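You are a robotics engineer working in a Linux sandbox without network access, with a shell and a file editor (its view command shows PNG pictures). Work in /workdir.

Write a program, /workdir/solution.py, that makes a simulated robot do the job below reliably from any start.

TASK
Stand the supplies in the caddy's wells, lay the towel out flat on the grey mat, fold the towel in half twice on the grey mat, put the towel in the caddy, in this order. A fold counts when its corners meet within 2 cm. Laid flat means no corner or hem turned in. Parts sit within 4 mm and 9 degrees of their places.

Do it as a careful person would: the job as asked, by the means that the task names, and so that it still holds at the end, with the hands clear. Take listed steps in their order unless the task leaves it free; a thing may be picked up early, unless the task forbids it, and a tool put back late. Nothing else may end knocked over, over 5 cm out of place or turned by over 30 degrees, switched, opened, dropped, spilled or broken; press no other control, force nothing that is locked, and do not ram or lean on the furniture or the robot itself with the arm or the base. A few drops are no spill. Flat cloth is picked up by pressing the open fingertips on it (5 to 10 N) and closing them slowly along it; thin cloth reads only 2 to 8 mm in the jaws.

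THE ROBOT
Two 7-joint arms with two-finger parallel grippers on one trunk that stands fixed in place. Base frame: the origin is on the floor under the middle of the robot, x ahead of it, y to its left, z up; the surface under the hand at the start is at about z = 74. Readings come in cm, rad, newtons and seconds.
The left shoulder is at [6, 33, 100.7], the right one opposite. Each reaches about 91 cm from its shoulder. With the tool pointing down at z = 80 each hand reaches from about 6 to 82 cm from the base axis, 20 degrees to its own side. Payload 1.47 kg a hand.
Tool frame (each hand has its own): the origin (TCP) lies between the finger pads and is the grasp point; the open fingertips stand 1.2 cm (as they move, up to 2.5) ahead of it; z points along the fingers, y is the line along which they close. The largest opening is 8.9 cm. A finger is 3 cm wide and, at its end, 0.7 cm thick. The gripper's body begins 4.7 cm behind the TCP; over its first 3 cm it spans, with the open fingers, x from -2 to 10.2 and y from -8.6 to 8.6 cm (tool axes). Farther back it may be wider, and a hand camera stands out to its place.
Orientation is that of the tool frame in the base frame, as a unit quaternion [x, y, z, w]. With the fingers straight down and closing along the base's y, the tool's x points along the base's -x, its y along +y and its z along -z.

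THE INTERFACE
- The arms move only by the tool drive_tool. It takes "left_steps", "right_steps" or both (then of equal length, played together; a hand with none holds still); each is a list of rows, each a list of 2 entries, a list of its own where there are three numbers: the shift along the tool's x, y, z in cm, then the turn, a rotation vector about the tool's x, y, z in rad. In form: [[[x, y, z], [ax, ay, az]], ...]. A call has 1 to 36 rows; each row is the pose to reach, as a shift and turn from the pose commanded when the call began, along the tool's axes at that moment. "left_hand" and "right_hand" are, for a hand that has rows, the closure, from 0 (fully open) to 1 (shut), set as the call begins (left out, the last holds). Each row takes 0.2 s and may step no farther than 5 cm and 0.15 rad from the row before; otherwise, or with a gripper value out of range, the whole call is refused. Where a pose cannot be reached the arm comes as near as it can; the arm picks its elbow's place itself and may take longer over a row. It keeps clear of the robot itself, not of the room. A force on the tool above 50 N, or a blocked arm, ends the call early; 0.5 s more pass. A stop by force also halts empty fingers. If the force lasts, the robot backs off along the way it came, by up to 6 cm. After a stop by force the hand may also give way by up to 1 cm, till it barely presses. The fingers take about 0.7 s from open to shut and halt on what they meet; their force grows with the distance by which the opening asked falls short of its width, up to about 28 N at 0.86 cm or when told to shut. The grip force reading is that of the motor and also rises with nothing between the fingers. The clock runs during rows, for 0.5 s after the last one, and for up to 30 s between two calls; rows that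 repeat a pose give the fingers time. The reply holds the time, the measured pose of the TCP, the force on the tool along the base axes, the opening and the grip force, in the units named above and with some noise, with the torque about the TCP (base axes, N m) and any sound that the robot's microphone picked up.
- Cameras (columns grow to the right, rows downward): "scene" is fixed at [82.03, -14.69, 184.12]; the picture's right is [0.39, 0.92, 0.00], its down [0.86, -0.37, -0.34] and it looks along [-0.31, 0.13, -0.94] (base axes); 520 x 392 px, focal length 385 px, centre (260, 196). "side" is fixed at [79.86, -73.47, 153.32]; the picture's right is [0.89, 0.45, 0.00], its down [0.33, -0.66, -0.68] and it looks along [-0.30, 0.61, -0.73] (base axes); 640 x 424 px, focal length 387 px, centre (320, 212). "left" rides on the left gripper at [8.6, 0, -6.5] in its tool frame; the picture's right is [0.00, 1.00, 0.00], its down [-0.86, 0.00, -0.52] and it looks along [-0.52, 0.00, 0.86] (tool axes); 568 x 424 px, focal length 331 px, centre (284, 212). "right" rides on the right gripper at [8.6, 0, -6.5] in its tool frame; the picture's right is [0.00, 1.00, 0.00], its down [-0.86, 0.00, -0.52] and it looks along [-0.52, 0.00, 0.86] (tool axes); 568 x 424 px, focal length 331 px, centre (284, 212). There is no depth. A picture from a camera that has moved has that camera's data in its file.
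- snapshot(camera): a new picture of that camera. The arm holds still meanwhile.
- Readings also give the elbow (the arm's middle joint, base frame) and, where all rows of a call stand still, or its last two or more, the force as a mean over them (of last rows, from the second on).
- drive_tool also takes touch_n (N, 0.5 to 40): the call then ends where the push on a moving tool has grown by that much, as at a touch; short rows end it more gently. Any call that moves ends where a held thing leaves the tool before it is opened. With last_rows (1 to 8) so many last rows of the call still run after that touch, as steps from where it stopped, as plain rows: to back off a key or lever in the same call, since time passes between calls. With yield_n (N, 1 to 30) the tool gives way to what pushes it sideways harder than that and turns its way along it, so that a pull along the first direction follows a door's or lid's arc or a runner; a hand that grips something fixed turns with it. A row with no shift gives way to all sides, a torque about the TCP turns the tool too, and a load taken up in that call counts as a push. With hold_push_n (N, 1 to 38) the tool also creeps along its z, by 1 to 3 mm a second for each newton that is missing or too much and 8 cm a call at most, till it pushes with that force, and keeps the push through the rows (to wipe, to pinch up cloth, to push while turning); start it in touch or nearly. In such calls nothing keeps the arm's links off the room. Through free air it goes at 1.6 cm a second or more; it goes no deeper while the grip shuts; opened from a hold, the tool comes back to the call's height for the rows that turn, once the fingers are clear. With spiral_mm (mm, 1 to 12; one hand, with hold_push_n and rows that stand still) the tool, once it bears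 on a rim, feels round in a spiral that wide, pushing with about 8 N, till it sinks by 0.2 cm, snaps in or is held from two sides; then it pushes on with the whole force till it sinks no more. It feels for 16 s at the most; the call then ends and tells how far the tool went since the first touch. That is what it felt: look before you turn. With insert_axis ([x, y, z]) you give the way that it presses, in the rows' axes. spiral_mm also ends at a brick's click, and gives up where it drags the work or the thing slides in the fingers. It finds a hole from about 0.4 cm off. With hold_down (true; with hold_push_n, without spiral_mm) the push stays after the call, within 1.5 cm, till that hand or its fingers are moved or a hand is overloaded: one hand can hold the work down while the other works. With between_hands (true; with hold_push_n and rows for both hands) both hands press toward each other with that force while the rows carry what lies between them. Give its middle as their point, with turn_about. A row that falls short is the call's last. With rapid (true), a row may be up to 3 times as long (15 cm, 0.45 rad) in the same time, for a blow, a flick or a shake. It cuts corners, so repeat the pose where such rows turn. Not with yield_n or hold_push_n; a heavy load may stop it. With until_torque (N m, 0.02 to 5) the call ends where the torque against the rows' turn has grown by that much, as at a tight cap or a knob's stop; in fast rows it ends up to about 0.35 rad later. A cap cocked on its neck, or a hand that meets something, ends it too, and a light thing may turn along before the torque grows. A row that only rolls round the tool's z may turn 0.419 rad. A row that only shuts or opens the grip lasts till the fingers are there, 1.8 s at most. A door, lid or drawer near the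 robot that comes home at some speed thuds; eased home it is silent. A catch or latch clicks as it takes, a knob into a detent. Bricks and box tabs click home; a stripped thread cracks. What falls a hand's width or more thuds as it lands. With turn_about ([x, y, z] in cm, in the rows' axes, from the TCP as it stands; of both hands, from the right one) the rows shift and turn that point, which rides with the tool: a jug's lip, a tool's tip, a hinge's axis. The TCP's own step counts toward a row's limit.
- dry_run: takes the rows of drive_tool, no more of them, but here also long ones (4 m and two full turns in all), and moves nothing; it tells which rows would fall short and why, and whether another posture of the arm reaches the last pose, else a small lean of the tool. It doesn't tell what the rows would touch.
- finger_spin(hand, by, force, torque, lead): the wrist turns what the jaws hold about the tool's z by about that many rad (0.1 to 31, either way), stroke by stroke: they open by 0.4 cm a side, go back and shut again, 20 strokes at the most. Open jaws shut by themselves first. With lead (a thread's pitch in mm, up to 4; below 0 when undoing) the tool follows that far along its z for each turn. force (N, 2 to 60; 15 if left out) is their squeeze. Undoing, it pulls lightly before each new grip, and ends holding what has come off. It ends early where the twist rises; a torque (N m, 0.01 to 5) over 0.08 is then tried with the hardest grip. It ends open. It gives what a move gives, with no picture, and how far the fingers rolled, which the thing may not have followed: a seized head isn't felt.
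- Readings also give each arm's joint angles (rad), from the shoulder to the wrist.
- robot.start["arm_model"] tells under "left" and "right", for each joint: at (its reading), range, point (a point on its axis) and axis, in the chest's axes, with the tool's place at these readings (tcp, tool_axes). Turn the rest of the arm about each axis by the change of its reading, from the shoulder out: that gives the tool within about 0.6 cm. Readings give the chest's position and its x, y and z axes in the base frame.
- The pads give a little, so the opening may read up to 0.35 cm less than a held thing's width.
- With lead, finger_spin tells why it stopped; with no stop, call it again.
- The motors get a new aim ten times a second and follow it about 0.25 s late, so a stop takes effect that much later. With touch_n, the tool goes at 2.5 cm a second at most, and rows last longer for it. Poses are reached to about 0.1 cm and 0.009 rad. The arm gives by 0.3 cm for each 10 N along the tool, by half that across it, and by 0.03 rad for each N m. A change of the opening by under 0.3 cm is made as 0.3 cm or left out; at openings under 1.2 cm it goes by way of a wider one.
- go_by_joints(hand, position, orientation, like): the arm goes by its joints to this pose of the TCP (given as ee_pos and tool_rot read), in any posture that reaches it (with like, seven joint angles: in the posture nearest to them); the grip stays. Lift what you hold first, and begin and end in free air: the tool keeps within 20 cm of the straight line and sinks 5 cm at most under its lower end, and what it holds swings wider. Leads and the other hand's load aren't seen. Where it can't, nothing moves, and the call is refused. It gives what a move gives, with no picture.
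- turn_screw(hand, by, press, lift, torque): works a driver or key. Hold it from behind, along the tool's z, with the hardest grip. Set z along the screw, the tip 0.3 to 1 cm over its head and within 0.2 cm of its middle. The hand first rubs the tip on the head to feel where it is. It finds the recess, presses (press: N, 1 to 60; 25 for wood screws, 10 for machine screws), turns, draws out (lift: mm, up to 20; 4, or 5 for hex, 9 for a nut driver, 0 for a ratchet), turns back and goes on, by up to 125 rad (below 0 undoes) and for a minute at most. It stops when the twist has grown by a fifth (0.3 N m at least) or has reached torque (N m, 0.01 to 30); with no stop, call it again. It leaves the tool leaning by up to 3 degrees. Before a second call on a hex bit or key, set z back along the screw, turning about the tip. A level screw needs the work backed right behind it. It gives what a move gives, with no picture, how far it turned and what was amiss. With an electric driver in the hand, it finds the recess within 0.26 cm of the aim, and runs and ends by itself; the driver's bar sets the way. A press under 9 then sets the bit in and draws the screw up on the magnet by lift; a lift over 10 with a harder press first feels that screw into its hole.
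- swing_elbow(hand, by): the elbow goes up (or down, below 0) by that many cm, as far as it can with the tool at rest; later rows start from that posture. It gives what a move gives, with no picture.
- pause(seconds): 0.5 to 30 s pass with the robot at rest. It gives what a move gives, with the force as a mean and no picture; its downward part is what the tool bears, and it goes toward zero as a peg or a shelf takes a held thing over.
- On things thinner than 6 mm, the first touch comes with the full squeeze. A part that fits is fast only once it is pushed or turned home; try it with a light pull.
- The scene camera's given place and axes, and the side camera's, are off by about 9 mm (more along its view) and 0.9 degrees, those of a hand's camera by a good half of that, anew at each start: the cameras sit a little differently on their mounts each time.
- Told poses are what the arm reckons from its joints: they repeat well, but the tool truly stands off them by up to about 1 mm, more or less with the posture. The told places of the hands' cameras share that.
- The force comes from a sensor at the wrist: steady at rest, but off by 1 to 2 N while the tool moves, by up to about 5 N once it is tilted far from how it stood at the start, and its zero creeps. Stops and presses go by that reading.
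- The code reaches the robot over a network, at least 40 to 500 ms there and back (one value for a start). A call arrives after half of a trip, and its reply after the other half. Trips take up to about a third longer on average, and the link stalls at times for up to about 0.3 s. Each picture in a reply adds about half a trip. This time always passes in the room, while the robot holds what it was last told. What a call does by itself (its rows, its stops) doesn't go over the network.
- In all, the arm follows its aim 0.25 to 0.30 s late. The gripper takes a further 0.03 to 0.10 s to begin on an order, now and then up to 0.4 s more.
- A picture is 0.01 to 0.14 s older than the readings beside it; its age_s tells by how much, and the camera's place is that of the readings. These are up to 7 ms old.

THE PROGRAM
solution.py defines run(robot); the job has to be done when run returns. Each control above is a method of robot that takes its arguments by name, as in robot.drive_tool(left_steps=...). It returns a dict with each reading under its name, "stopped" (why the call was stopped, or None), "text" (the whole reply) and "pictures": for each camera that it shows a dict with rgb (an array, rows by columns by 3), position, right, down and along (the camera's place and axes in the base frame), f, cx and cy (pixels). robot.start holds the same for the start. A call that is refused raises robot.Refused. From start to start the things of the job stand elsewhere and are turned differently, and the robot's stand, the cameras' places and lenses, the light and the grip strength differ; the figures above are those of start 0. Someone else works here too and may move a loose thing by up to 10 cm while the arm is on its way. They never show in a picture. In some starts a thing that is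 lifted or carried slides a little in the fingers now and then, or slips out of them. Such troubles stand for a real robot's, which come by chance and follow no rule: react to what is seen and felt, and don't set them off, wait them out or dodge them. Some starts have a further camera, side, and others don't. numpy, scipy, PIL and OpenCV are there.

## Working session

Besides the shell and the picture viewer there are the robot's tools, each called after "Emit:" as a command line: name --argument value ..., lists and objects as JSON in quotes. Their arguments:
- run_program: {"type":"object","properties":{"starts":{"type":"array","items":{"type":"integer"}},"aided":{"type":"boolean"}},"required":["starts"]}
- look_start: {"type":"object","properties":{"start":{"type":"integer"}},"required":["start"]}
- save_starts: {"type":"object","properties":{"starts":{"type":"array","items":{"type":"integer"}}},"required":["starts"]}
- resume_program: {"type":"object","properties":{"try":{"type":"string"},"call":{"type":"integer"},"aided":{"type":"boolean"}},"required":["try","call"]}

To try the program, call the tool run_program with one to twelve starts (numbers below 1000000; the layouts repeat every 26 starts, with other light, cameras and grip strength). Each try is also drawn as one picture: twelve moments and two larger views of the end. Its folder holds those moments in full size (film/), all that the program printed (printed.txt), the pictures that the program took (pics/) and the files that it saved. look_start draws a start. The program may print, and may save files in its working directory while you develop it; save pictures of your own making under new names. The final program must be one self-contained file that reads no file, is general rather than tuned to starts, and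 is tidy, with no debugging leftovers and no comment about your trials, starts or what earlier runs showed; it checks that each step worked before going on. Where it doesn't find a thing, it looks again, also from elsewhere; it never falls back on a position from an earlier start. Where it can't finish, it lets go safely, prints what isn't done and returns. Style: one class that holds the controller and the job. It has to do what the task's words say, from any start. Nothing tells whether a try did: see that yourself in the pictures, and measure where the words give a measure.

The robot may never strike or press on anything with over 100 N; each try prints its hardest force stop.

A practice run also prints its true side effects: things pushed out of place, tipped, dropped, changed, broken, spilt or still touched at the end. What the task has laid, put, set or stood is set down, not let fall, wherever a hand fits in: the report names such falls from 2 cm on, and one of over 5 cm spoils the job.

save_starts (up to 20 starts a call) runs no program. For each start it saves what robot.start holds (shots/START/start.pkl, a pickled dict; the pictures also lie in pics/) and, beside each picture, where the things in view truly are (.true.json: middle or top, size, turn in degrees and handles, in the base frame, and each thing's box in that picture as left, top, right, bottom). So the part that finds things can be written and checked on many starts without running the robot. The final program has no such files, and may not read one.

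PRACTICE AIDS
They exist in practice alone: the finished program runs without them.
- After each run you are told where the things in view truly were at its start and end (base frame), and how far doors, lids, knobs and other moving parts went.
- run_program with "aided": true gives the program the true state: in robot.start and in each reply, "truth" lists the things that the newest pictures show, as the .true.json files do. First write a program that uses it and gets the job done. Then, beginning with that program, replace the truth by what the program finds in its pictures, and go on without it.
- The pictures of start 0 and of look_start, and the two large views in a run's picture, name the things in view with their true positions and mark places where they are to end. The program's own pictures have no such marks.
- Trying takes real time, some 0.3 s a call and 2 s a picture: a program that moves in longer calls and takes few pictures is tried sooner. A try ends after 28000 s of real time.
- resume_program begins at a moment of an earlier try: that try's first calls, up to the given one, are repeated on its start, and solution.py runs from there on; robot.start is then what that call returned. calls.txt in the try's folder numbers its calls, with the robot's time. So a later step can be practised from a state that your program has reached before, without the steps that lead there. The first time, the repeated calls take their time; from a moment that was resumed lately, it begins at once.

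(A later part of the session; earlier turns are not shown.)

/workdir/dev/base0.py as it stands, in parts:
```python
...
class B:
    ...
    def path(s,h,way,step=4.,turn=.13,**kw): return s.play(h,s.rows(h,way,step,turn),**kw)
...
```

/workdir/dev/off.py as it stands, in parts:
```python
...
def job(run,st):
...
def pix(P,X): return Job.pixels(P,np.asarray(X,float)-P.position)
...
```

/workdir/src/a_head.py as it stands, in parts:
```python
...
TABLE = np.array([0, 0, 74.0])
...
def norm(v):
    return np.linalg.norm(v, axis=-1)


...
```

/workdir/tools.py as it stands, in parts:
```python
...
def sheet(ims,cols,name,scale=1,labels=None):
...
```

```bash
cd /workdir; cat src/e_spread.py; cat /tmp/ev.sh; ls runs/027_start117 runs/027_start117/pics | head -150
```

```text
    # ---------------------------------------------------------------- handling cloth

    def find_mat(self):
        """Finds the mat, and plans the towel's place on it within the reach of both hands."""
        self.mat = self.search(MAT, 0.15)
        if self.mat is None:
            raise RuntimeError("the grey mat was not found")
        self.main = self.nearer(self.mat.place)
        self.other = "left" if self.main == "right" else "right"
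        self.side = 1 if self.other == "left" else -1
        self.mat.axes = spin(wrap(angle(self.mat.turn[:, 0]), np.pi / 2))[:2, :2] * [1, self.side]
        self.bed = np.clip([self.farthest(79) - 15, (6 - self.farthest(86)) / 3], [-8.3, 0], [-2, 1.7])
        aside = ramp(abs(self.mat.place[1]), 28, 44)    # there one arm has to keep from under the other
        self.line = Record(first=self.on_mat(min(8 * aside - 17, self.farthest(81, 17)), 13 + 4 * aside),
                           along=self.way(*heading(-0.79 - 0.14 * aside)), out=self.way(*heading(0.78 - 0.14 * aside)))

    def farthest(self, radius, y=19):
        """How far out along its side of the mat the farther hand gets within that radius."""
        x, y = (self.on_mat(0, y) - SHOULDER[self.other][:2]) @ self.mat.axes
        return np.sqrt(max(radius ** 2 - y ** 2, 0)) - x

    def way(self, x, y):
        """A direction on the mat: x away from the robot, y toward the farther hand's side."""
        return self.mat.axes @ [x, y]

    def on_mat(self, x, y):
        return self.mat.place[:2] + self.way(x, y)

    def outline(self, pic, height=0.3, limit=22):
        """The towel's outline at that height, and which of its points are real edges.

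        Blue that lies more than limit past the caddy's middle is not the towel's.
        """
        teal = cv2.erode((self.likeness(pic, "teal") > 0.5).astype(np.uint8), np.ones((5, 5), np.uint8))
        self.foreign = self.ground(pic, 5 * np.argwhere(teal[::5, ::5])[:, ::-1], 2)
        mask = (self.likeness(pic, "blue") > 0.5).astype(np.uint8)
        uv = np.argwhere(mask)
        mask[tuple(uv.T)] = (self.ground(pic, uv[:, ::-1], 0) - self.caddy.place[:2]) @ self.caddy.turn[:2, 1] < limit
        mask = cv2.morphologyEx(mask, cv2.MORPH_CLOSE, np.ones((5, 5), np.uint8))
        uv = max(cv2.findContours(mask, cv2.RETR_EXTERNAL, cv2.CHAIN_APPROX_NONE)[0],
                 key=cv2.contourArea, default=np.zeros((1, 1, 2), int))[:, 0]
        blind = cv2.dilate(pic.hidden.astype(np.uint8), np.ones((5, 5), np.uint8), borderValue=1)
        points = self.ground(pic, uv, height)
        return Record(points=points, real=blind[uv[:, 1], uv[:, 0]] == 0,
                      area=cv2.contourArea(points.astype(np.float32)))

    def room(self, points):
        """How far these places are from the caddy and from other cloth."""
        outside = abs((points - self.caddy.place[:2]) @ self.caddy.turn[:2, :2]) - [12.5, 13.75]
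        return np.minimum(norm(np.maximum(outside, 0)), norm(points[:, None] - self.foreign).min(1, initial=99))

    def is_free(self, pose, opening):
        """Whether open fingers in that pose keep off the caddy and other cloth."""
        fingers = np.vstack([box((-1.5, 0, 1.5), np.linspace(-1, 1, 7) * (opening / 2 + thick), (z,))
                             for thick, z in ((0.8, 0), (2.1, -2.8))])
        return self.room((pose[:3] + fingers @ attitude(pose[3], pose[4:]).T)[:, :2]).min() > 0.7

    def survey(self, first, size=50):
        """The towel's whole outline, looked for at that place first."""
        for xy in (first, self.on_mat(0, 0), self.in_caddy(28, -5), self.in_caddy(0, 0), self.on_mat(25, -20 * self.side)):
            for distance in (size, size + 7, size + 14):
                hand = self.main if norm(xy[:2] - self.mat.place[:2]) < 30 else self.nearer(xy)
                self.use(hand)
                seen = self.outline(self.look(hand, xy, distance, -self.bearing(hand, xy), 0.4))
                if seen.area < 70:
                    break
                if seen.real.all() or distance > size + 10:
                    return seen.points
                xy = (seen.points.min(0) + seen.points.max(0)) / 2
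        raise RuntimeError("the towel was not found")

    def spot_corner(self, hand, corner, outward, radius=4.0, layers=1):
        """The corner near that place that juts out that way, as the hand's camera sees it now.

        Of several layers, it is the corner of the square that holds them all.
        """
        seen = self.outline(self.picture(hand), 0.3 if layers == 1 else 1.0)
        near = seen.points[seen.real & (norm(seen.points - corner) < radius)]
        tip = near[np.argmax(near @ outward)] if len(near) else None
        if tip is None or norm(tip - corner) > radius - 0.3:
            return None
        if layers == 1:
            return tip
        hems = heading(angle(outward) + np.array([-1, 1]) * np.pi / 4)
        return (near[norm(near - tip) < 2.5] @ hems.T).max(0) @ hems

    def pinch_pose(self, hand, middle, inward, opening, tilt):
        """The pose in which open fingertips touch down across a hem; it leans along the hem if it must."""
        yaw = self.easy(hand, middle, angle(inward) + np.pi / 2, np.pi)
        along = across(inward) * np.sign(across(inward) @ heading(self.bearing(hand, middle)))
        pose = self.reach(hand, spot(middle, 2, yaw, inward * tilt), along)
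        if norm(pose[4:]) > 0.8:
            pose = self.reach(hand, spot(middle, 2, yaw, inward * tilt))
        dip = abs(attitude(yaw, pose[4:])[2])
        return spot(middle + along * min(1.05, 2.8 * dip[0]), 0.3 + 1.5 * dip[0] + (opening / 2 + 0.7) * dip[1],
                    yaw, pose[4:])

    @staticmethod
    def above(pose, height):
        """The pose drawn back along the fingers to that much higher."""
        fingers = attitude(0, pose[4:])[:, 2]
        return pose + np.r_[fingers / min(fingers[2], -0.7) * height * [1, 1, 0], 0, 0, 0] + UP * height

    def has_cloth(self, *hands):
        return all(0.14 < self.opening(hand) < 3.5 for hand in hands)

    def pinch(self, hand, pose, opening, sweep=None):
        """Presses the open fingertips on the cloth, shuts them and lifts them a little.

        With a sweep, the hand follows the outer finger inward, which scoops up all layers of an edge.
        """
        self.go(hand, *[self.above(pose, height) for height in (2.5, 1, 0.5)], opening=opening, touch_n=8)
        self.hold([hand], 5, hold_push_n=7)
        if sweep is None:
            for share in (0.5, 0):
                self.hold([hand], 2, opening * share, hold_push_n=7)
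        else:
            shift = np.r_[0.2 * opening * sweep, 0]
            for share in (0.7, 0.4, 0):
                row = [(shift @ self.axes(hand)).tolist(), [0, 0, 0]]
                self.drive({hand: [row] * 3}, opening * share, hold_push_n=7)
            pose = pose + np.r_[3 * shift, 0, 0, 0]
        self.go(hand, self.above(pose, 2), step=2)
        return self.has_cloth(hand)

    def aim(self, hand, corner, offset, inward, along, opening, tilt):
        """A pinch at that offset from a corner, or as little farther in as leaves the fingers free."""
        for extra in np.arange(0, 7, 0.5):
            for bite in (offset + extra * along, offset + extra * unit(inward + along)):
                pose = self.pinch_pose(hand, corner + bite, inward, opening, tilt)
                if self.is_free(pose, opening):
                    self.bites[hand] = bite
                    return pose
        return None

    def take_corner(self, hand, corner, inward, along=np.zeros(2), inset=1.0, opening=4.0, tilt=0.1,
                    aside=1.6, radius=4.0, layers=1):
        """Pinches a corner after a close look: across the tip, or across a hem that runs along."""
        for more in (0, 0.6, 1.2):
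            style = aside * along + (inset + more) * inward, inward, along, opening + more, tilt
            pose = self.aim(hand, corner, *style)
            if pose is None or not self.hover(hand, self.above(pose, 7), opening + more):
                return False
            corner = self.spot_corner(hand, corner, -unit(inward + along), radius, layers)
            pose = None if corner is None else self.aim(hand, corner, *style)
            if pose is None:
                return False
            if (self.pinch(hand, pose, opening + more, None if layers == 1 else inward)
                    and self.opening(hand) > PLY * (layers - 0.5)):
                return True
            self.hold([hand], 2, opening)
        return False

    def take_tip(self, hand, points, tip):
        """Pinches a tip of the outline; a hand that has to lean shuts across its lean."""
        inward = unit(points[norm(points - tip) < 6].mean(0) - tip)
        if norm(self.reach(hand, spot(tip, 2, 0))[4:]) < 0.05:
            return self.take_corner(hand, tip, inward, radius=7)
        hems = sorted((heading(angle(inward) + half) for half in (np.pi / 4, -np.pi / 4)),
                      key=lambda hem: abs(hem @ heading(self.bearing(hand, tip))))
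        return self.take_corner(hand, tip, *hems, radius=7)

    def take_edge(self, ends, **style):
        """Pinches both ends of a hem, given the other hand's end first, with the towel beyond it."""
        along = unit(ends[1] - ends[0])
        inward = across(along) * self.side
        return (self.take_corner(self.other, ends[0], inward, along, **style)
                and self.take_corner(self.main, ends[1], inward, -along, **style))

    def carry(self, ways, step=3.5, settle=0):
        """Moves hands that hold the towel; tells whether they still do."""
        return self.move(ways, step, settle) and self.has_cloth(*ways)

    def carry_both(self, *pairs, **pace):
        return self.carry(dict(zip((self.other, self.main), zip(*pairs))), **pace)

    def release(self, *hands, opening=3.0):
        self.hold(hands, 2, opening)
        self.move({hand: [self.above(self.pose(hand), 3), self.pose(hand) + UP * 10] for hand in hands}, step=3)

    def drop_towel(self):
        """Lets down on the mat whatever the hands hold of the towel."""
        for hand in (self.other, self.main):
            if hand not in self.parked and self.now[hand + "_grip_force"] > 5:
                pose = self.pose(hand)
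                if self.has_cloth(hand) and pose[2] > 5:
                    goal = self.on_mat(-12, 12 if hand == self.other else -12)
                    self.go(hand, spot(goal, pose[2], pose[3]), spot(goal, 4, pose[3]), step=3.5)
                self.release(hand)

    def stretch(self, pair, most):
        """Draws the hands apart, with poses pair(width), until the cloth pulls; gives that width, or 0."""
        slack = None
        for width in np.arange(min(self.gap(), most - 4), most, 1.2):
            self.move(dict(zip((self.other, self.main), zip(pair(width)))), step=2, settle=1)
            line = unit(self.tcp("right") - self.tcp("left"))
            pull = np.subtract(self.now["left_ft_force"], self.now["right_ft_force"]) @ line / 2
            slack = min(pull, 0.8) if slack is None else slack
            if pull > slack + 1.2:
                return (width - 0.7 * ramp(pull - slack, 2, 4)) * self.has_cloth(*HANDS)
        return 0

    def gap(self):
        return norm(self.pose("left")[:3] - self.pose("right")[:3])

    # ---------------------------------------------------------------- spreading the towel

    def take_heap(self, points):
        """The main hand takes the towel by a tip that juts out, or else by its middle."""
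        main, middle = self.main, points.mean(0)
        free = points[self.room(points) > 2]
        self.use(main)
        if np.ptp(np.vstack([free, middle]), axis=0).max() < 4 or self.floor(middle):
            aim = self.reach(main, spot(middle, 2, self.bearing(main, middle) + np.pi))
            return self.hover(main, aim + UP * 12, 5) and self.pinch(main, aim, 5)
        handy = unit(self.mat.place[:2] - middle) * min(norm(self.mat.place[:2] - middle) / 50, 0.5)
        merit = (norm(free - middle) - np.maximum(norm(free - SHOULDER[main][:2]) - 76, 0)
                 + (free - middle) @ (handy + self.random.normal(0, 0.1, 2)))
        return self.take_tip(main, points, free[np.argmax(merit)])

    def lay_long(self):
        """Hangs the towel from the main hand and draws it down in a line across the mat."""
        main, pose, first, along = self.main, self.pose(self.main), self.line.first, self.line.along
        yaw = self.easy(main, first, angle(along) + np.pi / 2, np.pi)
        far = max(run for run in range(30, 59) if run == 30 or norm(first + along * run - SHOULDER[main][:2]) < 82)
        up = [spot(pose, 14, pose[3]), spot((pose[:2] + self.on_mat(12, 0)) / 2, 38, pose[3]), spot(first + along * far, 54, yaw)]
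        down = [spot(first + along * run, height, yaw) for run, height in ((far, 51), (min(far, 48), 45), (21, 21), (2, 4), (0, 2))]
        if not self.carry({main: up}, settle=8) or not self.carry({main: down}):
            return False
        self.release(main)
        return True

    def find_diagonal(self, points):
        """Takes the towel by two opposite corners: whatever hangs lowest from a hand is a corner."""
        first, along = self.line.first, self.line.along
        held = self.take_heap(points)
        for _ in range(3):
            if not held or not self.lay_long():
                return False
            points = self.survey(first + along * 24, 58)
            tip = points[np.argmax(norm(points - first))]
            end = points[np.argmax(norm(points - tip))]
            held = self.take_tip(self.main, points, tip)
            if held and norm(tip - end) > 46:
                return self.take_tip(self.other, points, end)
        return False

    def hem_line(self, pic, start, end):
        """How clearly a hem shows between two corners; one under another flap doesn't."""
        marks = start + np.linspace(0.25, 0.85, 25)[:, None, None] * (end - start)
        marks = marks + np.linspace(-1.2, 1.2, 17)[:, None] * across(unit(end - start))
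        lines = np.nan_to_num(self.sample(pic, "crease", (marks - pic.position[:2]) / (pic.position[2] - 0.7)))
        return np.percentile(lines.max(1), 20)

    def find_long_hem(self):
        """Lays the towel, held by its diagonal, as two triangles; takes and lays the top one's long hem."""
        main, other, first, along, out = self.main, self.other, self.line.first, self.line.along, self.line.out
        yaws, width = [self.pose(hand)[3] for hand in (other, main)], self.gap() - 2

        def pair(width, off=21, height=30):
            return [spot(first + out * off + along * run, height, yaw) for run, yaw in zip((0, width), yaws)]

        width = self.carry_both(pair(width, 2, 14), pair(width)) and self.stretch(pair, 55)
        legs = (21, 26), (11, 13), (-1, 3), (-3, 1.5)
        if not width or not self.carry_both(*[pair(width - 1, *leg) for leg in legs], step=3):
            return False
        self.release(main)
        pic, held = self.look(main, first + along * 25 + out * 12, 44, lean=0.4), self.pose(other)[:2]
        points = self.outline(pic).points
        flaps = -99 * ((points - held) @ out < 10)
        far, near = (points[np.argmax(points @ (out + share * along) + flaps)] for share in (0.6, -0.6))
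        end = points[np.argmax(points @ (along - 0.3 * out))]
        far_line = self.hem_line(pic, held, far) * (max(30, norm(far - end) - 2) < norm(far - held) < 44)
        near_line = self.hem_line(pic, end, near) * (max(33, norm(near - held) + 3) < norm(near - end) < 44)
        if near_line > max(far_line, 2 * (far_line > 0)) and norm(near - SHOULDER[other][:2]) < 85:
            if not self.take_tip(main, points, end):
                return False
            self.release(other)
            return self.take_tip(other, points, near) and self.lay(False)
        return far_line > 0 and self.take_tip(main, points, far) and self.lay(False, True)

    def lay(self, toward, steep=False):
        """Hangs the towel from the long hem that the hands hold, and lays it across the mat."""
        hands, (x, y) = (self.other, self.main), self.bed + self.drift * toward
        far = self.farthest(86, y + 18.7) - x
        starts, width = [self.pose(hand) for hand in hands], self.gap() - 3
        square = angle(self.way(1, 0)) + np.pi / 2
        yaws = [pose[3] + wrap(square - pose[3], np.pi) * (not steep) for pose in starts]

        def pair(width, ahead=3 if toward else -12 - x, height=36):
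            return [spot(self.on_mat(x + ahead, y + 18.7 - run), height, yaw) for run, yaw in zip((0, width), yaws)]

        if toward or not steep:
            lift = [[spot(pose, 12, pose[3]) for pose in starts]]
        else:
            over, slack = self.on_mat(-10, y - 8), starts[1] + 0.08 * (starts[0] - starts[1])
            high = np.sqrt(max(width ** 2 - norm(over - starts[0][:2]) ** 2, 100))
            lift = [[starts[0], spot(slack, 8, yaws[1])], [starts[0], spot(over, high + 2, yaws[1])],
                    [starts[0] + UP * 18, spot(over, high + 20, yaws[1])]]
        width = self.carry_both(*lift, pair(width)) and self.stretch(pair, 42)
        first = min(far, 22) if toward else -25.5 - x
        legs = (((first, 31), (first - 9, 24), (0, 12), (-10, 3), (-14, 1.2)) if toward else
                ((first, 32), (first + 10, 25), (min(far, first + 37), 4)))
        if not (width and self.carry_both(pair(width - 0.7, first, 34), step=3, settle=4)
                and self.carry_both(*[pair(width - 0.7, *leg) for leg in legs], step=3)):
            return False
        if toward:
            self.hold(hands, 2, 3.5)
            back = np.r_[self.way(-5, 0), 0, 0, 0, 0]
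            lows = [spot(pose, 0.9 + 1.5 * np.sin(norm(pose[4:])), pose[3], pose[4:]) for pose in map(self.pose, hands)]
            self.move({hand: [low, low + back, low + back + UP * 10] for hand, low in zip(hands, lows)}, step=2)
        else:
            self.release(*hands)
        return True

    def measure(self, points):
        """An outline as four corners (near ones first, the other hand's first) and its faults."""
        local = (points - self.mat.place[:2]) @ self.mat.axes
        order = [np.argmax(local @ way) for way in ((-1, 1), (-1, -1), (1, -1), (1, 1))]
        corners, bows, fills = points[order], [], []
        contour = points.astype(np.float32)
        for k, corner in enumerate(corners):
            along = unit(corners[k - 3] - corner + 1e-6)
            marks = corner + np.linspace(0.1, 0.9, 17)[:, None] * (corners[k - 3] - corner)
            bows.append(max(abs(cv2.pointPolygonTest(contour, mark.tolist(), True)) for mark in marks))
            ring = points[abs(norm(points - corner) - 3) < 0.3] - corner
            fills.append(np.ptp(wrap(np.arctan2(ring[:, 1], ring[:, 0]) - angle(along))) if len(ring) else np.pi)
        return Record(corners=corners, sides=norm(np.roll(corners, -1, 0) - corners), bows=np.array(bows),
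                      angles=np.degrees(fills), area=cv2.contourArea(contour), local=local[order])

    def is_flat(self, shape):
        return (shape.area > 1190 and (abs(shape.sides - [39.6, 31.3, 39.6, 31.3]) < 1.4).all()
                and shape.bows.max() < 1.3 and shape.angles.max() < 112)

    def is_in_bed(self, shape):
        return ((abs(shape.local) < [25, 22.5]).all()
                and shape.local[3, 0] < max(self.farthest(84, shape.local[3, 1]), self.bed[0] + 16.5))

    def has_near_hem(self, shape):
        return (33 < shape.sides[0] < 43 and shape.bows[0] < 6 and shape.area > 900
                and shape.local[:2, 0].min() > -25.8 and norm(shape.corners[0] - SHOULDER[self.other][:2]) < 84)

    def spread(self, xy):
        """Works on the towel, last seen at that place, until it lies flat in its place; gives its shape.

        The hem that trails in a lay comes out straight, so laying toward and away take turns.
        """
        toward, lays = False, 0
        while self.rounds > 0:
            self.rounds -= 1
            points, xy = self.survey(xy), self.on_mat(*self.bed)
            shape = self.measure(points)
            flat = self.is_flat(shape)
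            if flat and self.is_in_bed(shape):
                return shape
            if flat and toward:
                self.drift = np.clip(self.drift + 0.6 * (self.bed - shape.local.mean(0)), -2, 2)
            if lays < 6 and self.has_near_hem(shape):
                toward = flat or not toward
                held = self.take_edge(shape.corners[:2], inset=0.9, opening=3.4)
                laid, lays = held and self.lay(toward), lays + (1 if held else 4)
            else:
                toward, lays = False, 0
                laid = self.find_diagonal(points) and self.find_long_hem()
            if not laid:
                self.drop_towel()
        raise RuntimeError("the towel did not come right")
grep -nE "SHORT|<take_corner False|<spot_corner None|<pinch False|<hover False|<go_by_joints False|<lay False|<stretch 0|>drop_towel|<lay_long|limit|SNAP.*(survey|find_long_hem)" runs/$1/log.txt | awk -v s=$2 '/lay_long/{c=1} c' | sed 's/array//g; s/  */ /g; s/wall=.*//; s/out of reach, approached as far as the arm can: //' | cut -c1-210 | head -${2:-50}
runs/027_start117:
calls.txt
film
film.png
log.txt
pics
printed.txt
snap000_left.pkl
snap001_left.pkl
snap002_left.pkl
snap003_right.pkl
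snap004_right.pkl
snap005_right.pkl
snap006_scene.pkl
snap007_left.pkl
snap008_left.pkl
snap009_scene.pkl
snap010_left.pkl
snap011_left.pkl
snap012_left.pkl
snap013_left.pkl
snap014_left.pkl
snap015_left.pkl
snap016_right.pkl
snap017_left.pkl
snap018_left.pkl
snap019_left.pkl
snap020_right.pkl
snap021_left.pkl
snap022_left.pkl
snap023_right.pkl
snap024_left.pkl
snap025_left.pkl
snap026_left.pkl
snap027_right.pkl
snap028_right.pkl
snap029_left.pkl
snap030_left.pkl
snap031_left.pkl
snap032_right.pkl
snap033_left.pkl
snap034_left.pkl
snap035_right.pkl
snap036_left.pkl
snap037_left.pkl
snap038_right.pkl
snap039_left.pkl
snap040_left.pkl
snap041_left.pkl
snap042_left.pkl
snap043_left.pkl
snap044_right.pkl
snap045_left.pkl
snap046_left.pkl
solution.py

runs/027_start117/pics:
000_left.json
000_left.png
000_right.json
000_right.png
000_scene.json
000_scene.png
000_side.json
000_side.png
003_left.json
003_left.png
006_left.json
006_left.png
009_left.json
009_left.png
014_right.json
014_right.png
016_right.json
016_right.png
020_right.json
020_right.png
022_scene.json
022_scene.png
024_left.json
024_left.png
028_left.json
028_left.png
029_scene.json
029_scene.png
033_left.json
033_left.png
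036_left.json
036_left.png
038_left.json
038_left.png
041_left.json
041_left.png
057_left.json
057_left.png
059_left.json
059_left.png
069_right.json
069_right.png
089_left.json
089_left.png
092_left.json
092_left.png
114_left.json
114_left.png
117_right.json
117_right.png
125_left.json
125_left.png
147_left.json
147_left.png
151_right.json
151_right.png
159_left.json
159_left.png
180_left.json
180_left.png
182_left.json
182_left.png
185_right.json
185_right.png
194_right.json
194_right.png
202_left.json
202_left.png
223_left.json
223_left.png
225_left.json
225_left.png
228_right.json
228_right.png
236_left.json
236_left.png
257_left.json
257_left.png
260_right.json
260_right.png
267_left.json
267_left.png
288_left.json
288_left.png
291_right.json
291_right.png
298_left.json
298_left.png
319_left.json
319_left.png
321_left.json
321_left.png
333_left.json
```

```bash
cd /workdir; cat dev/hooks.py dev/tell.py dev/run_job.py; cat sh2.py; cat dev/off.py
```

```text
import pickle, time, traceback
np.set_printoptions(precision=2, suppress=True, linewidth=220)
_log = open('log.txt', 'w', buffering=1)
def log(*a): print(*a, file=_log)
def _short(v):
    if isinstance(v, Record):
        if hasattr(v, 'rgb'): return 'pic'
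        return '{' + ' '.join(f'{k}={_short(x)}' for k, x in vars(v).items() if k not in ('parts', 'hull')) + '}'
    if isinstance(v, np.ndarray):
        if v.shape == (3, 3): return f'(yaw{np.degrees(angle(v[:,0])):.0f} z{v[:,2]})'
        return str(v) if v.size < 13 else f'array{v.shape}'
    if isinstance(v, (list, tuple)): return '[' + ','.join(_short(x) for x in v[:5]) + ']'
    if isinstance(v, float): return f'{v:.2f}'
    return str(v)[:40]
class TimeUp(Exception): pass
class Dev(Job):
    cap = 1e9
    def __init__(s, robot):
        s.truth = {}; s.n = 0; s.t0 = time.time(); s.depth = 0; s.notes = []
        super().__init__(robot); s.note(robot.start)
        snap = robot.snapshot
        class R:
            Refused = robot.Refused; start = robot.start
            def __getattr__(_, k): return getattr(robot, k)
            def snapshot(_, camera):
                rep = snap(camera=camera); s.note(rep)
                tag = '/'.join([f.name for f in traceback.extract_stack() if f.name not in ('picture', 'look', 'snapshot', 'w', '<listcomp>', '<genexpr>')][-2:])
                pic = dict(rep['pictures'][camera]); pic['rgb'] = cv2.imencode('.png', pic['rgb'])[1]
                pickle.dump(dict(pic=pic, cam=camera, truth=s.truth, tag=tag, mounts=s.mounts, read={k: v for k, v in s.now.items() if k not in ('pictures', 'truth')}), open(f'snap{s.n:03d}_{camera}.pkl', 'wb'))
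                log(' ' * s.depth, 'SNAP', s.n, camera, tag, f'wall={time.time()-s.t0:.0f}', s.tow() if s.mat is not None else ''); s.n += 1
                return rep
        s.robot = R()
    def tow(s):
        t = s.truth.get('towel')
        return '' if not t else f"{(np.array(t['own_corners'])-np.r_[s.mat.place[:2],74]).ravel().round(1)} {t['lies_open']}"
    def note(s, rep):
        for t in rep.get('truth', []) or []: s.truth[t['name']] = t
    def drive(s, steps, opening=None, **kw):
        if s.now['t'] > s.cap: raise TimeUp()
        ok = super().drive(steps, opening, **kw); s.note(s.now)
        for h in steps: log(' ' * s.depth, f'drive {h[0]} n={len(steps[h])} t={s.now["t"]:.0f} o={_short(opening)}>{s.opening(h)}', s.pose(h), 'F', np.array(s.now[h + '_ft_force']), 'q', np.array(s.now[h + '_joint angles']).round(1), *kw, (s.now['stopped'] or '')[:110])
        if s.now['stopped'] and 'limit' in s.now['stopped']: s.notes.append('FORCE')
        return ok
    def move(s, ways, *a, **kw):
        ok = super().move(ways, *a, **kw)
        if not ok and not s.now['stopped']: log('SHORT', {h: w[-1] for h, w in ways.items()}, [l for l in s.now['text'].split('\n') if 'reach' in l]); s.notes.append('short')
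        return ok
def trace(*names):
    for name in names:
        def wrapit(f, name):
            def w(s, *a, **kw):
                log(' ' * s.depth + '>' + name, *[_short(x) for x in a if not (isinstance(x, Record) and hasattr(x, 'parts'))]); s.depth += 1
                try: r = f(s, *a, **kw)
                finally: s.depth -= 1
                t = s.truth.get(a[0]) if a and isinstance(a[0], str) else None
                log(' ' * s.depth + '<' + name, _short(r), *(['TRUE', t['centre'], t['yaw'], t['tilt']] if t else []))
                return r
            return w
        if hasattr(Dev, name): setattr(Dev, name, wrapit(getattr(Dev, name), name))
trace('take_heap','lay_long','hem_line','hover','take_stack','shows_cloth','folded','shows_seated','lies_in_bin','find_diagonal','find_long_hem','lay','measure','spot_corner','pinch','take_corner','stretch','drop_towel','spread','fold_once','fold_again','stow','set_mount', 'search', 'locate', 'fit', 'examine', 'hunt', 'plan', 'pick', 'put', 'looks_seated', 'stand_supply', 'go_by_joints', 'let_go')

def quick(j):
    """calibrate, find caddy and mat"""
    j.prepare(); j.find_caddy(); j.find_mat(); log('BED',j.bed)
def side_snap(j):
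    j.robot.snapshot(camera='side' if 'side' in j.robot.start['pictures'] else 'scene')
def C4(j): return np.array(j.truth['towel']['own_corners'])-TABLE
def rel(j):
    C=C4(j); o=j.order; D=C[o]-np.r_[C[o[0],:2],0]
    return ' '.join(f'{x:.1f},{y:.1f}' for x,y,z in D[1:])+f' z{C[:,2].max():.1f} R{norm(C[:,None,:2]-C[:,:2]).max():.1f}'
def say(*a): print(*a,end=' ',flush=True)
def after(j,name,f):
    g=getattr(j,name)
    def w(*a,**k):
        r=g(*a,**k); f(r,*a,**k); return r
    setattr(j,name,w)
def tell(j):
    aided='truth' in j.robot.start
    op=lambda: f"{100*j.truth['towel']['lies_open']:.0f}" if aided else ''
    after(j,'stand_supplies',lambda r: say(f'sup t={j.now["t"]:.0f}'))
    after(j,'empty_wells',lambda r,p: r and say('EMPTY',r))
    after(j,'lay_long',lambda r,*a: say('L' if r else 'L!'))
    after(j,'take_corner',lambda r,h,*a,**k: r or say('c!'+h[0]))
    after(j,'stretch',lambda r,*a: r or say('w0'))
    after(j,'hem_line',lambda r,*a: say(f'h{r:.0f}'))
    after(j,'lay',lambda r,toward,steep=False: say(('T' if toward else 'S' if steep else 'A')+('' if r else '!')))
    after(j,'is_flat',lambda r,s: say(op()+('f' if r else 'n')))
    after(j,'drop_towel',lambda r: say(f'DROP{j.now["t"]:.0f}'))
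    def flat(r,xy):
        if r:
            say(f't={j.now["t"]:.0f}',(r.local.mean(0)-j.bed).round(1))
            if aided:
                C=C4(j); idx=[np.argmin(norm(C[:,:2]-c)) for c in r.corners]
                R,Lf=([1,2],[0,3]) if j.side>0 else ([0,3],[1,2])
                j.order=[idx[Lf[1]],idx[Lf[0]],idx[R[0]],idx[R[1]]]
    after(j,'spread',flat)
    def folded(r,shape,length,width):
        if aided:
            C,o=C4(j),j.order
            say('\n f1 '+' '.join('%.1f,%.1f'%tuple((C[o[a]]-C[o[b]])[:2]) for a,b in ((1,0),(2,3))) if length>30 else '| f2 '+rel(j))
        say('ok' if r else 'BAD')
    after(j,'folded',folded)
    hasattr(j,'shows_cloth') and after(j,'shows_cloth',lambda r,h,p: say(f'left{int(r)} o{j.opening(h)}'))
    after(j,'pinch',lambda r,h,p,o,sw=None: sw is None or say(f'o{j.opening(h)}'))
    hasattr(j,'take_stack') and after(j,'take_stack',lambda r,*a: say('G' if r else 'G!'))
    def inbin(r,pic):
        seen=j.outline(pic,2,8.5); local=(seen.points-j.in_caddy(0,BIN_Y)[:2])@j.caddy.turn[:2,:2]
        say('\n bin',r,rel(j) if aided else '',f'a{seen.area:.0f}',local.min(0).round(1),local.max(0).round(1),f't={j.now["t"]:.0f}\n')
    after(j,'lies_in_bin',inbin)
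def run(robot):
    j=Dev(robot); tell(j); j.cap=1050
    try:
        j.prepare(); j.stand_supplies(); j.stow_towel(); side_snap(j); j.empty_wells(j.look_at_caddy())
        if j.now['t']<760:
            j.find_mat=lambda: None; j.stow_towel(); side_snap(j)
    except TimeUp: say('TIME')
    except RuntimeError as e: say('ERR',e)
    print({n:j.notes.count(n) for n in set(j.notes)})
import sys
from tools import *
# usage: sh2.py RUN start:i,j,k start:i,j  [scale] [cols]
run=sys.argv[1]; ims=[]; lab=[]; rest=[a for a in sys.argv[2:] if ':' not in a]
for a in sys.argv[2:]:
    if ':' in a:
        st,idx=a.split(':'); S=snaps(f'{run}_start{st}')
        for t in idx.split(','):
            if t.lstrip('-').isdigit(): P=[(int(t)%len(S))]
            elif '..' in t: P=range(int(t.split('..')[0]),min(len(S),int(t.split('..')[1])+1))
            else:
                P=[i for i,p in enumerate(S) if t.split('#')[0] in p['tag']]
                if '#' in t: P=P[int(t.split('#')[1]):][:1]
            for i in P:
                im=marked(S[i]); ims.append(im[:,20:588] if im.shape[1]==640 else im); lab.append(f'{st}/{i}')
sheet(ims,int(rest[1]) if len(rest)>1 else 4,'v/a.png',float(rest[0]) if rest else .6,lab)
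import sys; sys.path.insert(0,'/workdir')
from tools import *
import glob,time
np.set_printoptions(precision=2,suppress=True,linewidth=200)
exec(''.join(open(f).read() for f in sorted(glob.glob('/workdir/src/*.py'))))
def job(run,st):
    S=snaps(f'{run}_start{st}'); J=Job(Record(start=load(st%26))); J.mounts=S[-1]['mounts']
    for p in S:
        h=p['cam']
        if h in HANDS: p['P']=J.hand_picture(h,p['pic'],np.array(p['read'][h+'_ee_pos'])-TABLE,Rotation.from_quat(p['read'][h+'_tool_rot']).as_matrix(),p['read'][h+'_opening'])
    T=S[-1]['truth']
    if 'caddy' in T:
        J.caddy=Record(place=np.r_[np.array(T['caddy']['top'][:2])+[0,3.4],0],turn=spin(np.radians(T['caddy']['yaw']-90)))
        J.mat=Record(place=np.r_[T['grey mat']['top'][:2],0],turn=np.eye(3))
    return J,S,T
def pix(P,X): return Job.pixels(P,np.asarray(X,float)-P.position)
def draw(P,X,im=None,col=(255,0,0),r=1):
    im=(P.rgb.clip(0,1.1)*230).astype(np.uint8).copy() if im is None else im
    X=np.atleast_2d(X); X=np.c_[X,np.zeros(len(X))] if X.shape[1]==2 else X
    for u in pix(P,X): cv2.circle(im,tuple(int(np.clip(v,-999,1999)) for v in u),r,col,-1 if r<3 else 1)
    return im
```

```bash
cd /workdir; grep -E "<measure|SNAP.*survey|>lay " runs/027_start117/log.txt | sed 's/wall=[0-9]*//; s/  */ /g' | cut -c1-330; python3 sh2.py 027 117:survey 0.6 4
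```

```text
 SNAP 12 left spread/survey [24.1 38.2 0.3 14.4 32.1 0.4 14.3 19.3 0.4 28.7 38.1 2.5] 0.23
 <measure {corners=[[63.25 36.31]
 SNAP 14 left find_diagonal/survey [ 23. 13.2 0.4 -0.4 15.8 0.6 -16.9 -16.7 0.8 5.7 -1.2 0.8] 0.5
 >lay False True
 SNAP 19 left spread/survey [-15.5 14.9 0.3 16.2 16.8 0.3 18.2 -17.2 0.8 -9.4 -24.4 0.3] 0.91
 <measure {corners=[[40.15 -7.54]
 >lay True
 SNAP 22 left spread/survey [-17.6 19.1 0.5 14. 19.8 0.3 14.2 -17. 1. -16.8 -20.1 0.6] 1.0
 <measure {corners=[[32.52 -3.53]
 >lay False
 SNAP 25 left spread/survey [ 14.1 19.6 0.3 -17.6 20.5 0.4 -16.2 -15.8 0.3 13.3 -19.7 0.3] 1.0
 SNAP 26 left spread/survey [ 14.1 19.6 0.3 -17.6 20.5 0.4 -16.2 -15.8 0.3 13.3 -19.7 0.3] 1.0
 <measure {corners=[[33.27 -1.61]
 >lay True
 SNAP 30 left spread/survey [ 14.5 14.2 0.4 -16.7 17.9 0.9 -19.4 -18.2 0.7 8.5 -25.1 0.3] 0.98
 SNAP 31 left spread/survey [ 14.5 14.2 0.4 -16.7 17.9 0.9 -19.4 -18.2 0.7 8.5 -25.1 0.3] 0.98
 <measure {corners=[[28.98 -3.38]
 >lay False
 SNAP 34 left spread/survey [-17.6 16.7 0.3 13.7 18.9 0.3 12.7 -17.5 1.2 -15. -22.6 0.3] 0.98
 <measure {corners=[[34.3 -5.68]
 >lay True
 SNAP 37 left spread/survey [-16.7 20.1 0.4 14.8 20. 0.3 11.8 -16.8 1.1 -16.8 -19.5 0.4] 0.99
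 <measure {corners=[[32.45 -2.79]
 >lay False
 SNAP 40 left spread/survey [ 13.5 19.6 0.3 -18.3 19.7 0.3 -15.4 -16.8 1.3 13.4 -20. 0.4] 1.0
 <measure {corners=[[32.8 -2.47]
 SNAP 42 left find_diagonal/survey [ 3.4 2.9 0.3 15.4 25.4 0.7 -4.3 2.9 1. -17.7 -13.1 0.8] 0.69
```

View /workdir/v/a.png

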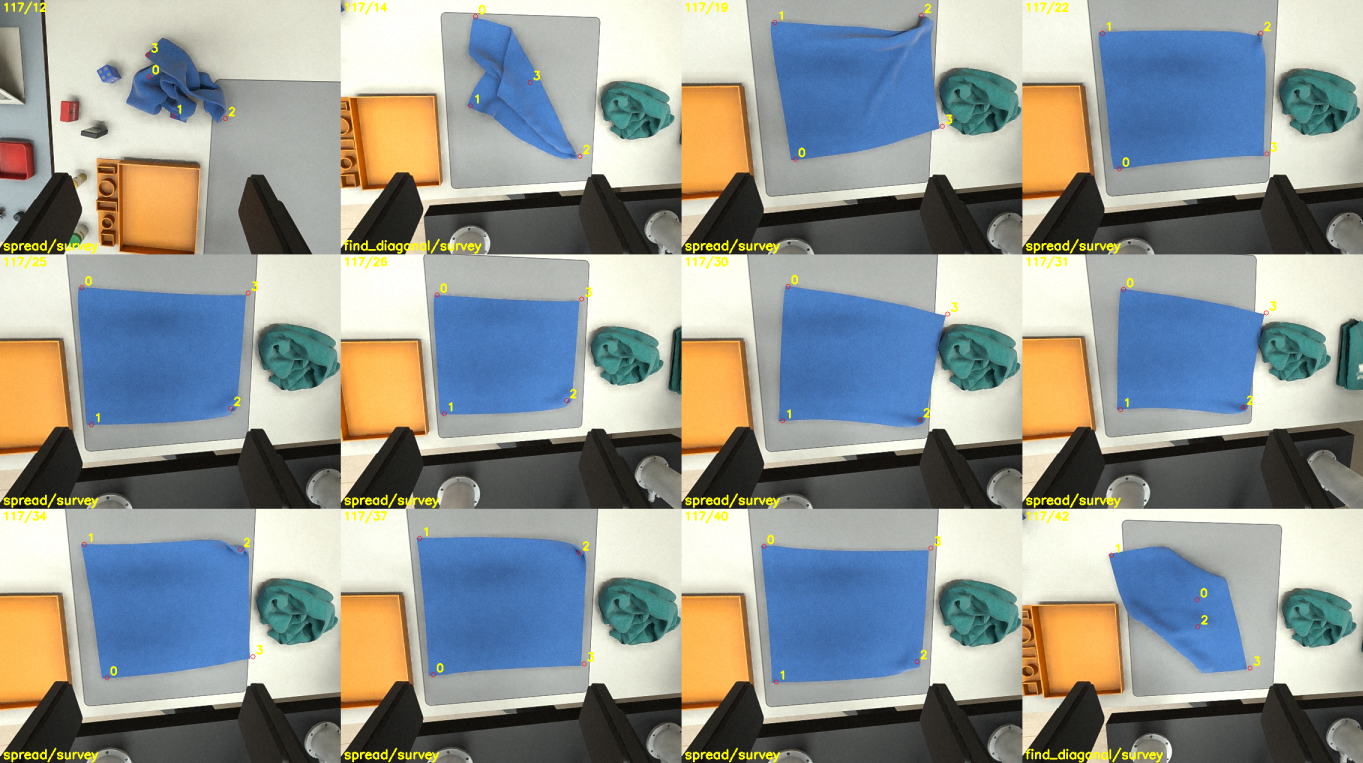

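```bash
cd /workdir; cat > /tmp/z.py <<'E'
import sys; sys.path.insert(0,'/workdir/dev')
from off import *
J,S,T=job('027',117)
ims=[];lab=[]
for i in (17,18,19,22,24,25,28,29,30,34,37,39):
    p=S[i]; P=p['P']; C=np.array(p['truth']['towel']['own_corners'])-TABLE
    u=pix(P,C[2][None])[0].astype(int)
    im=(P.rgb.clip(0,1.1)*230).astype(np.uint8); im=cv2.copyMakeBorder(im,200,200,200,200,cv2.BORDER_CONSTANT)
    d=norm(C[2]-P.position); r=int(331*7/d); r=min(r,190)
    u=np.clip(u,0,[567,423])
    c=cv2.resize(im[u[1]+200-r:u[1]+200+r,u[0]+200-r:u[0]+200+r],(330,330),interpolation=cv2.INTER_CUBIC); cv2.circle(c,(165,165),3,(255,0,0),1)
    ims.append(c); lab.append(f"{i} {p['tag'][-12:]}")
sheet(ims,4,'v/a.png',1,lab)
E
python3 /tmp/z.py; grep -n "rounds" src/*.py
```

```text
src/a_head.py:152:        self.rounds = 30
src/e_spread.py:350:        while self.rounds > 0:
src/e_spread.py:351:            self.rounds -= 1
```

View /workdir/v/a.png

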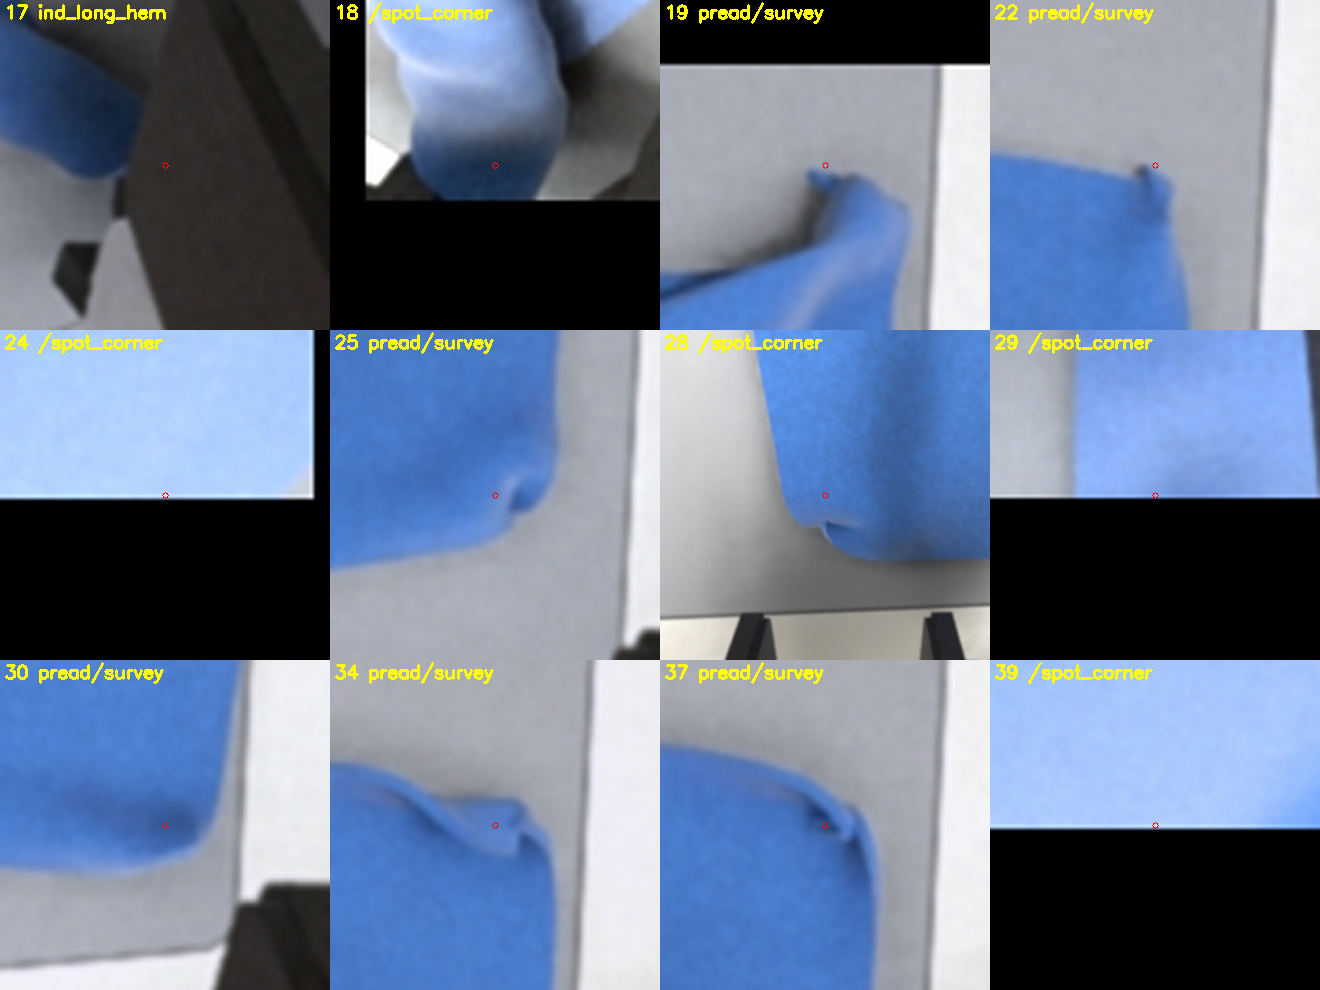

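```bash
cd /workdir; for r in 024 025 026; do for d in runs/${r}_start*; do echo "$d: $(grep -oE 'f2 [^k]*k|left[01] o[0-9.]+|bin (True|False) [^t]*' $d/printed.txt | tr '\n' '|')"; done; done; cat dev/t17.py
```

```text
runs/024_start23: f2 -0.8,1.0 0.0,0.3 -0.4,-0.5 z2.2 R1.6 ok|left0 o0.76|bin False 0.9,0.5 1.6,0.6 1.6,1.1 z2.8 R1.9 a248 [-11.9  -8.1] [7.3 9. ] |
runs/025_start54: f2 0.0,0.5 0.4,0.4 0.4,-0.6 z2.2 R1.2 ok|left0 o1.48|bin True 0.7,0.0 0.9,-0.9 -0.3,-1.4 z3.2 R1.7 a260 [-8.7 -9. ] [10.3  8.4] |f2 -0.5,0.4 -0.7,0.4 -0.2,-1.0 z2.2 R1.5 ok|left0 o1.12|bin True 0.2,0.4 2.0,0.8 1.7,1.3 z3.8 R2.2 a252 [-8.4 -8.9] [9.8 8.8] |
runs/025_start55: f2 0.5,0.8 1.5,0.2 1.2,-0.6 z2.0 R1.6 ok|left0 o1.32|bin True 0.7,-0.8 0.5,-1.5 0.0,-1.5 z2.7 R1.6 a264 [-8.8 -7.6] [10.4  9.2] |
runs/025_start56: 
runs/025_start57: f2 -0.1,0.2 0.4,-0.2 0.3,-1.3 z2.0 R1.6 ok|left0 o1.32|bin True 0.8,0.7 0.0,-0.8 -1.2,-0.9 z2.4 R2.6 a263 [-7.5 -7.6] [11.8  9.4] |f2 0.5,-0.3 0.1,-0.2 0.8,-2.0 z2.0 R2.2 ok|left0 o0.84|bin True 0.2,0.1 0.0,0.5 -0.9,-0.2 z2.3 R1.1 a281 [-8.8 -7.9] [11.3  9.2] |
runs/025_start59: f2 0.3,0.1 0.7,-0.7 0.8,-2.0 z2.3 R2.2 ok|left0 o1.27|bin True 1.0,-0.6 0.1,-0.6 -1.4,-1.2 z3.6 R2.5 a260 [-8.7 -8.2] [10.8  8.3] |f2 -0.6,0.9 -0.9,0.0 0.0,-1.3 z2.3 R2.3 ok|left0 o1.08|bin True 0.6,0.4 1.1,1.4 0.2,1.0 z2.7 R1.8 a267 [-9.2 -8.2] [10.   9.1] |
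runs/025_start62: f2 0.2,0.9 0.9,0.6 0.5,-0.3 z2.0 R1.2 ok|left0 o1.04|bin True 0.1,-0.6 0.0,-1.4 -0.1,-0.9 z4.2 R1.4 a259 [-10.2  -7.7] [9.7 9.1] |f2 0.0,0.5 0.5,0.1 0.5,-0.7 z2.0 R1.3 ok|left0 o1.04|bin True 0.3,0.1 1.0,0.0 0.1,-0.7 z2.0 R1.1 a275 [-9.1 -8.1] [9.8 8.8] |
runs/025_start63: f2 -0.1,0.4 -0.2,0.2 0.4,-1.4 z2.0 R1.9 ok|left0 o1.2|bin True 0.1,0.3 -0.3,-0.7 -1.8,-1.5 z3.0 R2.6 a278 [-8.1 -7.8] [10.8 10.2] |f2 -0.5,0.7 0.0,-0.3 0.1,-1.4 z2.3 R2.2 ok|left0 o0.96|bin True 0.0,0.0 0.0,0.0 -0.8,-0.3 z2.4 R0.9 a266 [-9.  -7.6] [10.1  9.4] |
runs/025_start64: 
runs/025_start65: f2 -0.5,0.3 -0.6,0.2 -0.6,-1.3 z2.7 R1.6 ok|left0 o1.08|bin True 0.2,0.2 1.0,0.5 0.2,0.5 z3.7 R1.1 a263 [-10.2  -7.7] [9.1 9.3] |f2 -0.1,0.2 -0.1,0.3 -0.6,-1.5 z2.8 R1.9 ok|left0 o1.05|bin True 1.0,-0.1 1.6,0.1 0.8,0.7 z3.8 R1.6 a234 [-10.6  -7.9] [10.2  7.7] |
runs/025_start66: f2 -0.3,0.4 -0.6,-0.8 0.2,-2.0 z1.9 R2.5 ok|left0 o1.08|bin True -0.3,-1.1 -0.5,-0.6 -1.8,-1.7 z3.2 R2.5 a269 [-9.3 -8. ] [10.   9.7] |f2 0.5,0.2 0.2,-1.1 0.9,-1.9 z2.2 R2.1 ok|left0 o1.12|bin True 1.7,1.4 1.2,2.3 0.0,0.7 z1.9 R2.6 a288 [-8.8 -7.9] [10.7 10. ] |
runs/025_start72: f2 0.8,-0.3 0.8,-1.2 1.1,-2.1 z2.1 R2.4 ok|
runs/025_start76: f2 -0.5,0.6 -0.2,0.1 -0.1,-1.5 z2.1 R2.1 ok|left0 o1.12|bin True 0.2,0.2 1.3,0.4 0.5,0.9 z3.2 R1.4 a243 [-10.1  -8.2] [9.6 8.1] |
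runs/026_start78: f2 0.2,0.7 0.0,1.1 0.2,-0.3 z2.0 R1.4 ok|f2 0.5,-0.1 0.5,0.3 0.1,-0.8 z2.3 R1.2 ok|
runs/026_start79: f2 0.1,0.8 -1.0,0.8 0.0,-0.4 z2.3 R1.6 ok|
runs/026_start80: f2 -0.1,0.4 0.3,0.4 -0.1,-0.2 z2.0 R0.7 ok|f2 0.1,0.6 0.0,0.6 -0.2,-0.7 z2.1 R1.3 ok|
runs/026_start81: f2 -0.4,0.8 -0.5,0.9 0.0,-0.5 z2.5 R1.5 ok|f2 -0.2,0.5 -0.6,0.5 -0.8,-0.5 z2.5 R1.2 ok|
runs/026_start83: f2 -0.3,0.8 -0.6,0.8 -0.1,-0.5 z2.1 R1.4 ok|
runs/026_start84: f2 -0.3,0.2 -1.5,0.4 -0.3,-1.1 z2.0 R1.9 ok|f2 0.6,0.0 0.1,0.3 0.4,-1.0 z2.0 R1.3 ok|
runs/026_start85: f2 0.5,0.9 -0.2,1.4 0.4,-0.6 z1.9 R2.1 ok|f2 0.5,0.7 0.3,0.9 0.2,-0.1 z2.0 R1.0 ok|
runs/026_start87: f2 0.1,0.7 0.0,0.7 -0.7,0.3 z2.1 R0.9 ok|f2 -0.6,0.5 -0.2,-0.3 -0.2,-1.2 z2.0 R1.7 ok|
runs/026_start88: f2 0.2,0.3 -0.3,1.7 -2.1,-0.4 z3.2 R2.8 ok|
runs/026_start91: f2 -0.5,0.7 -0.6,0.5 0.0,-0.8 z2.2 R1.6 ok|f2 0.2,1.0 0.2,0.4 -0.5,0.0 z2.7 R1.2 ok|
runs/026_start92: f2 0.0,0.2 -0.1,0.3 0.1,-0.6 z2.2 R0.9 ok|
runs/026_start95: f2 -0.5,0.4 -0.8,0.9 -0.9,-0.3 z2.4 R1.2 ok|
exec(open('/workdir/dev/off.py').read())
ims=[];lab=[]
run=sys.argv[1]
for d in sorted(glob.glob(f'/workdir/runs/{run}_start*')):
    st=int(d.split('start')[1]); J,S,T=job(run,st)
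    for i,p in enumerate(S):
        if p['tag']=='stow/look_at_caddy' and S[i-1]['tag'].endswith('stow'):
            h=S[i-1]['cam']; r=S[i-1]['read']; ax=Rotation.from_quat(r[h+'_tool_rot']).as_matrix()
            g=next(q for q in S[i::-1] if q['tag'].endswith('take_stack')); G=np.array(g['truth']['towel']['own_corners']); o=np.argsort(G[:,2])
            H=((np.array(S[i-1]['truth']['towel']['own_corners'])-r[h+'_ee_pos'])@ax-[0,0,TIP])[o]
            C=(np.array(p['truth']['towel']['own_corners'])-TABLE)[o]; R=norm(C[:,None,:2]-C[:,:2]).max()
            u=np.array([[.707,-.707,0],[.707,.707,0],[0,0,1]]); u0=np.array([[.707,.707,0],[-.707,.707,0]])
            f=lambda M:' '.join(','.join(f'{x:.1f}' for x in m) for m in M)
            print(st,'pre',f((G[o][1:]-G[o][0])@u0.T),'| held',f(H*[1,1,-1]),'| bin',f((C-[*C[0,:2],0])@u.T),f'R{R:.1f}')
            P=p['P']; im=draw(P,C,r=3); c=pix(P,C.mean(0)).astype(int); im=np.pad(im,((100,100),(100,100),(0,0))); ims.append(im[c[1]+50:c[1]+190,c[0]+10:c[0]+190]); lab.append(f'{st} {R:.1f}')
sheet(ims,6,'v/a.png',1.2,lab)
```

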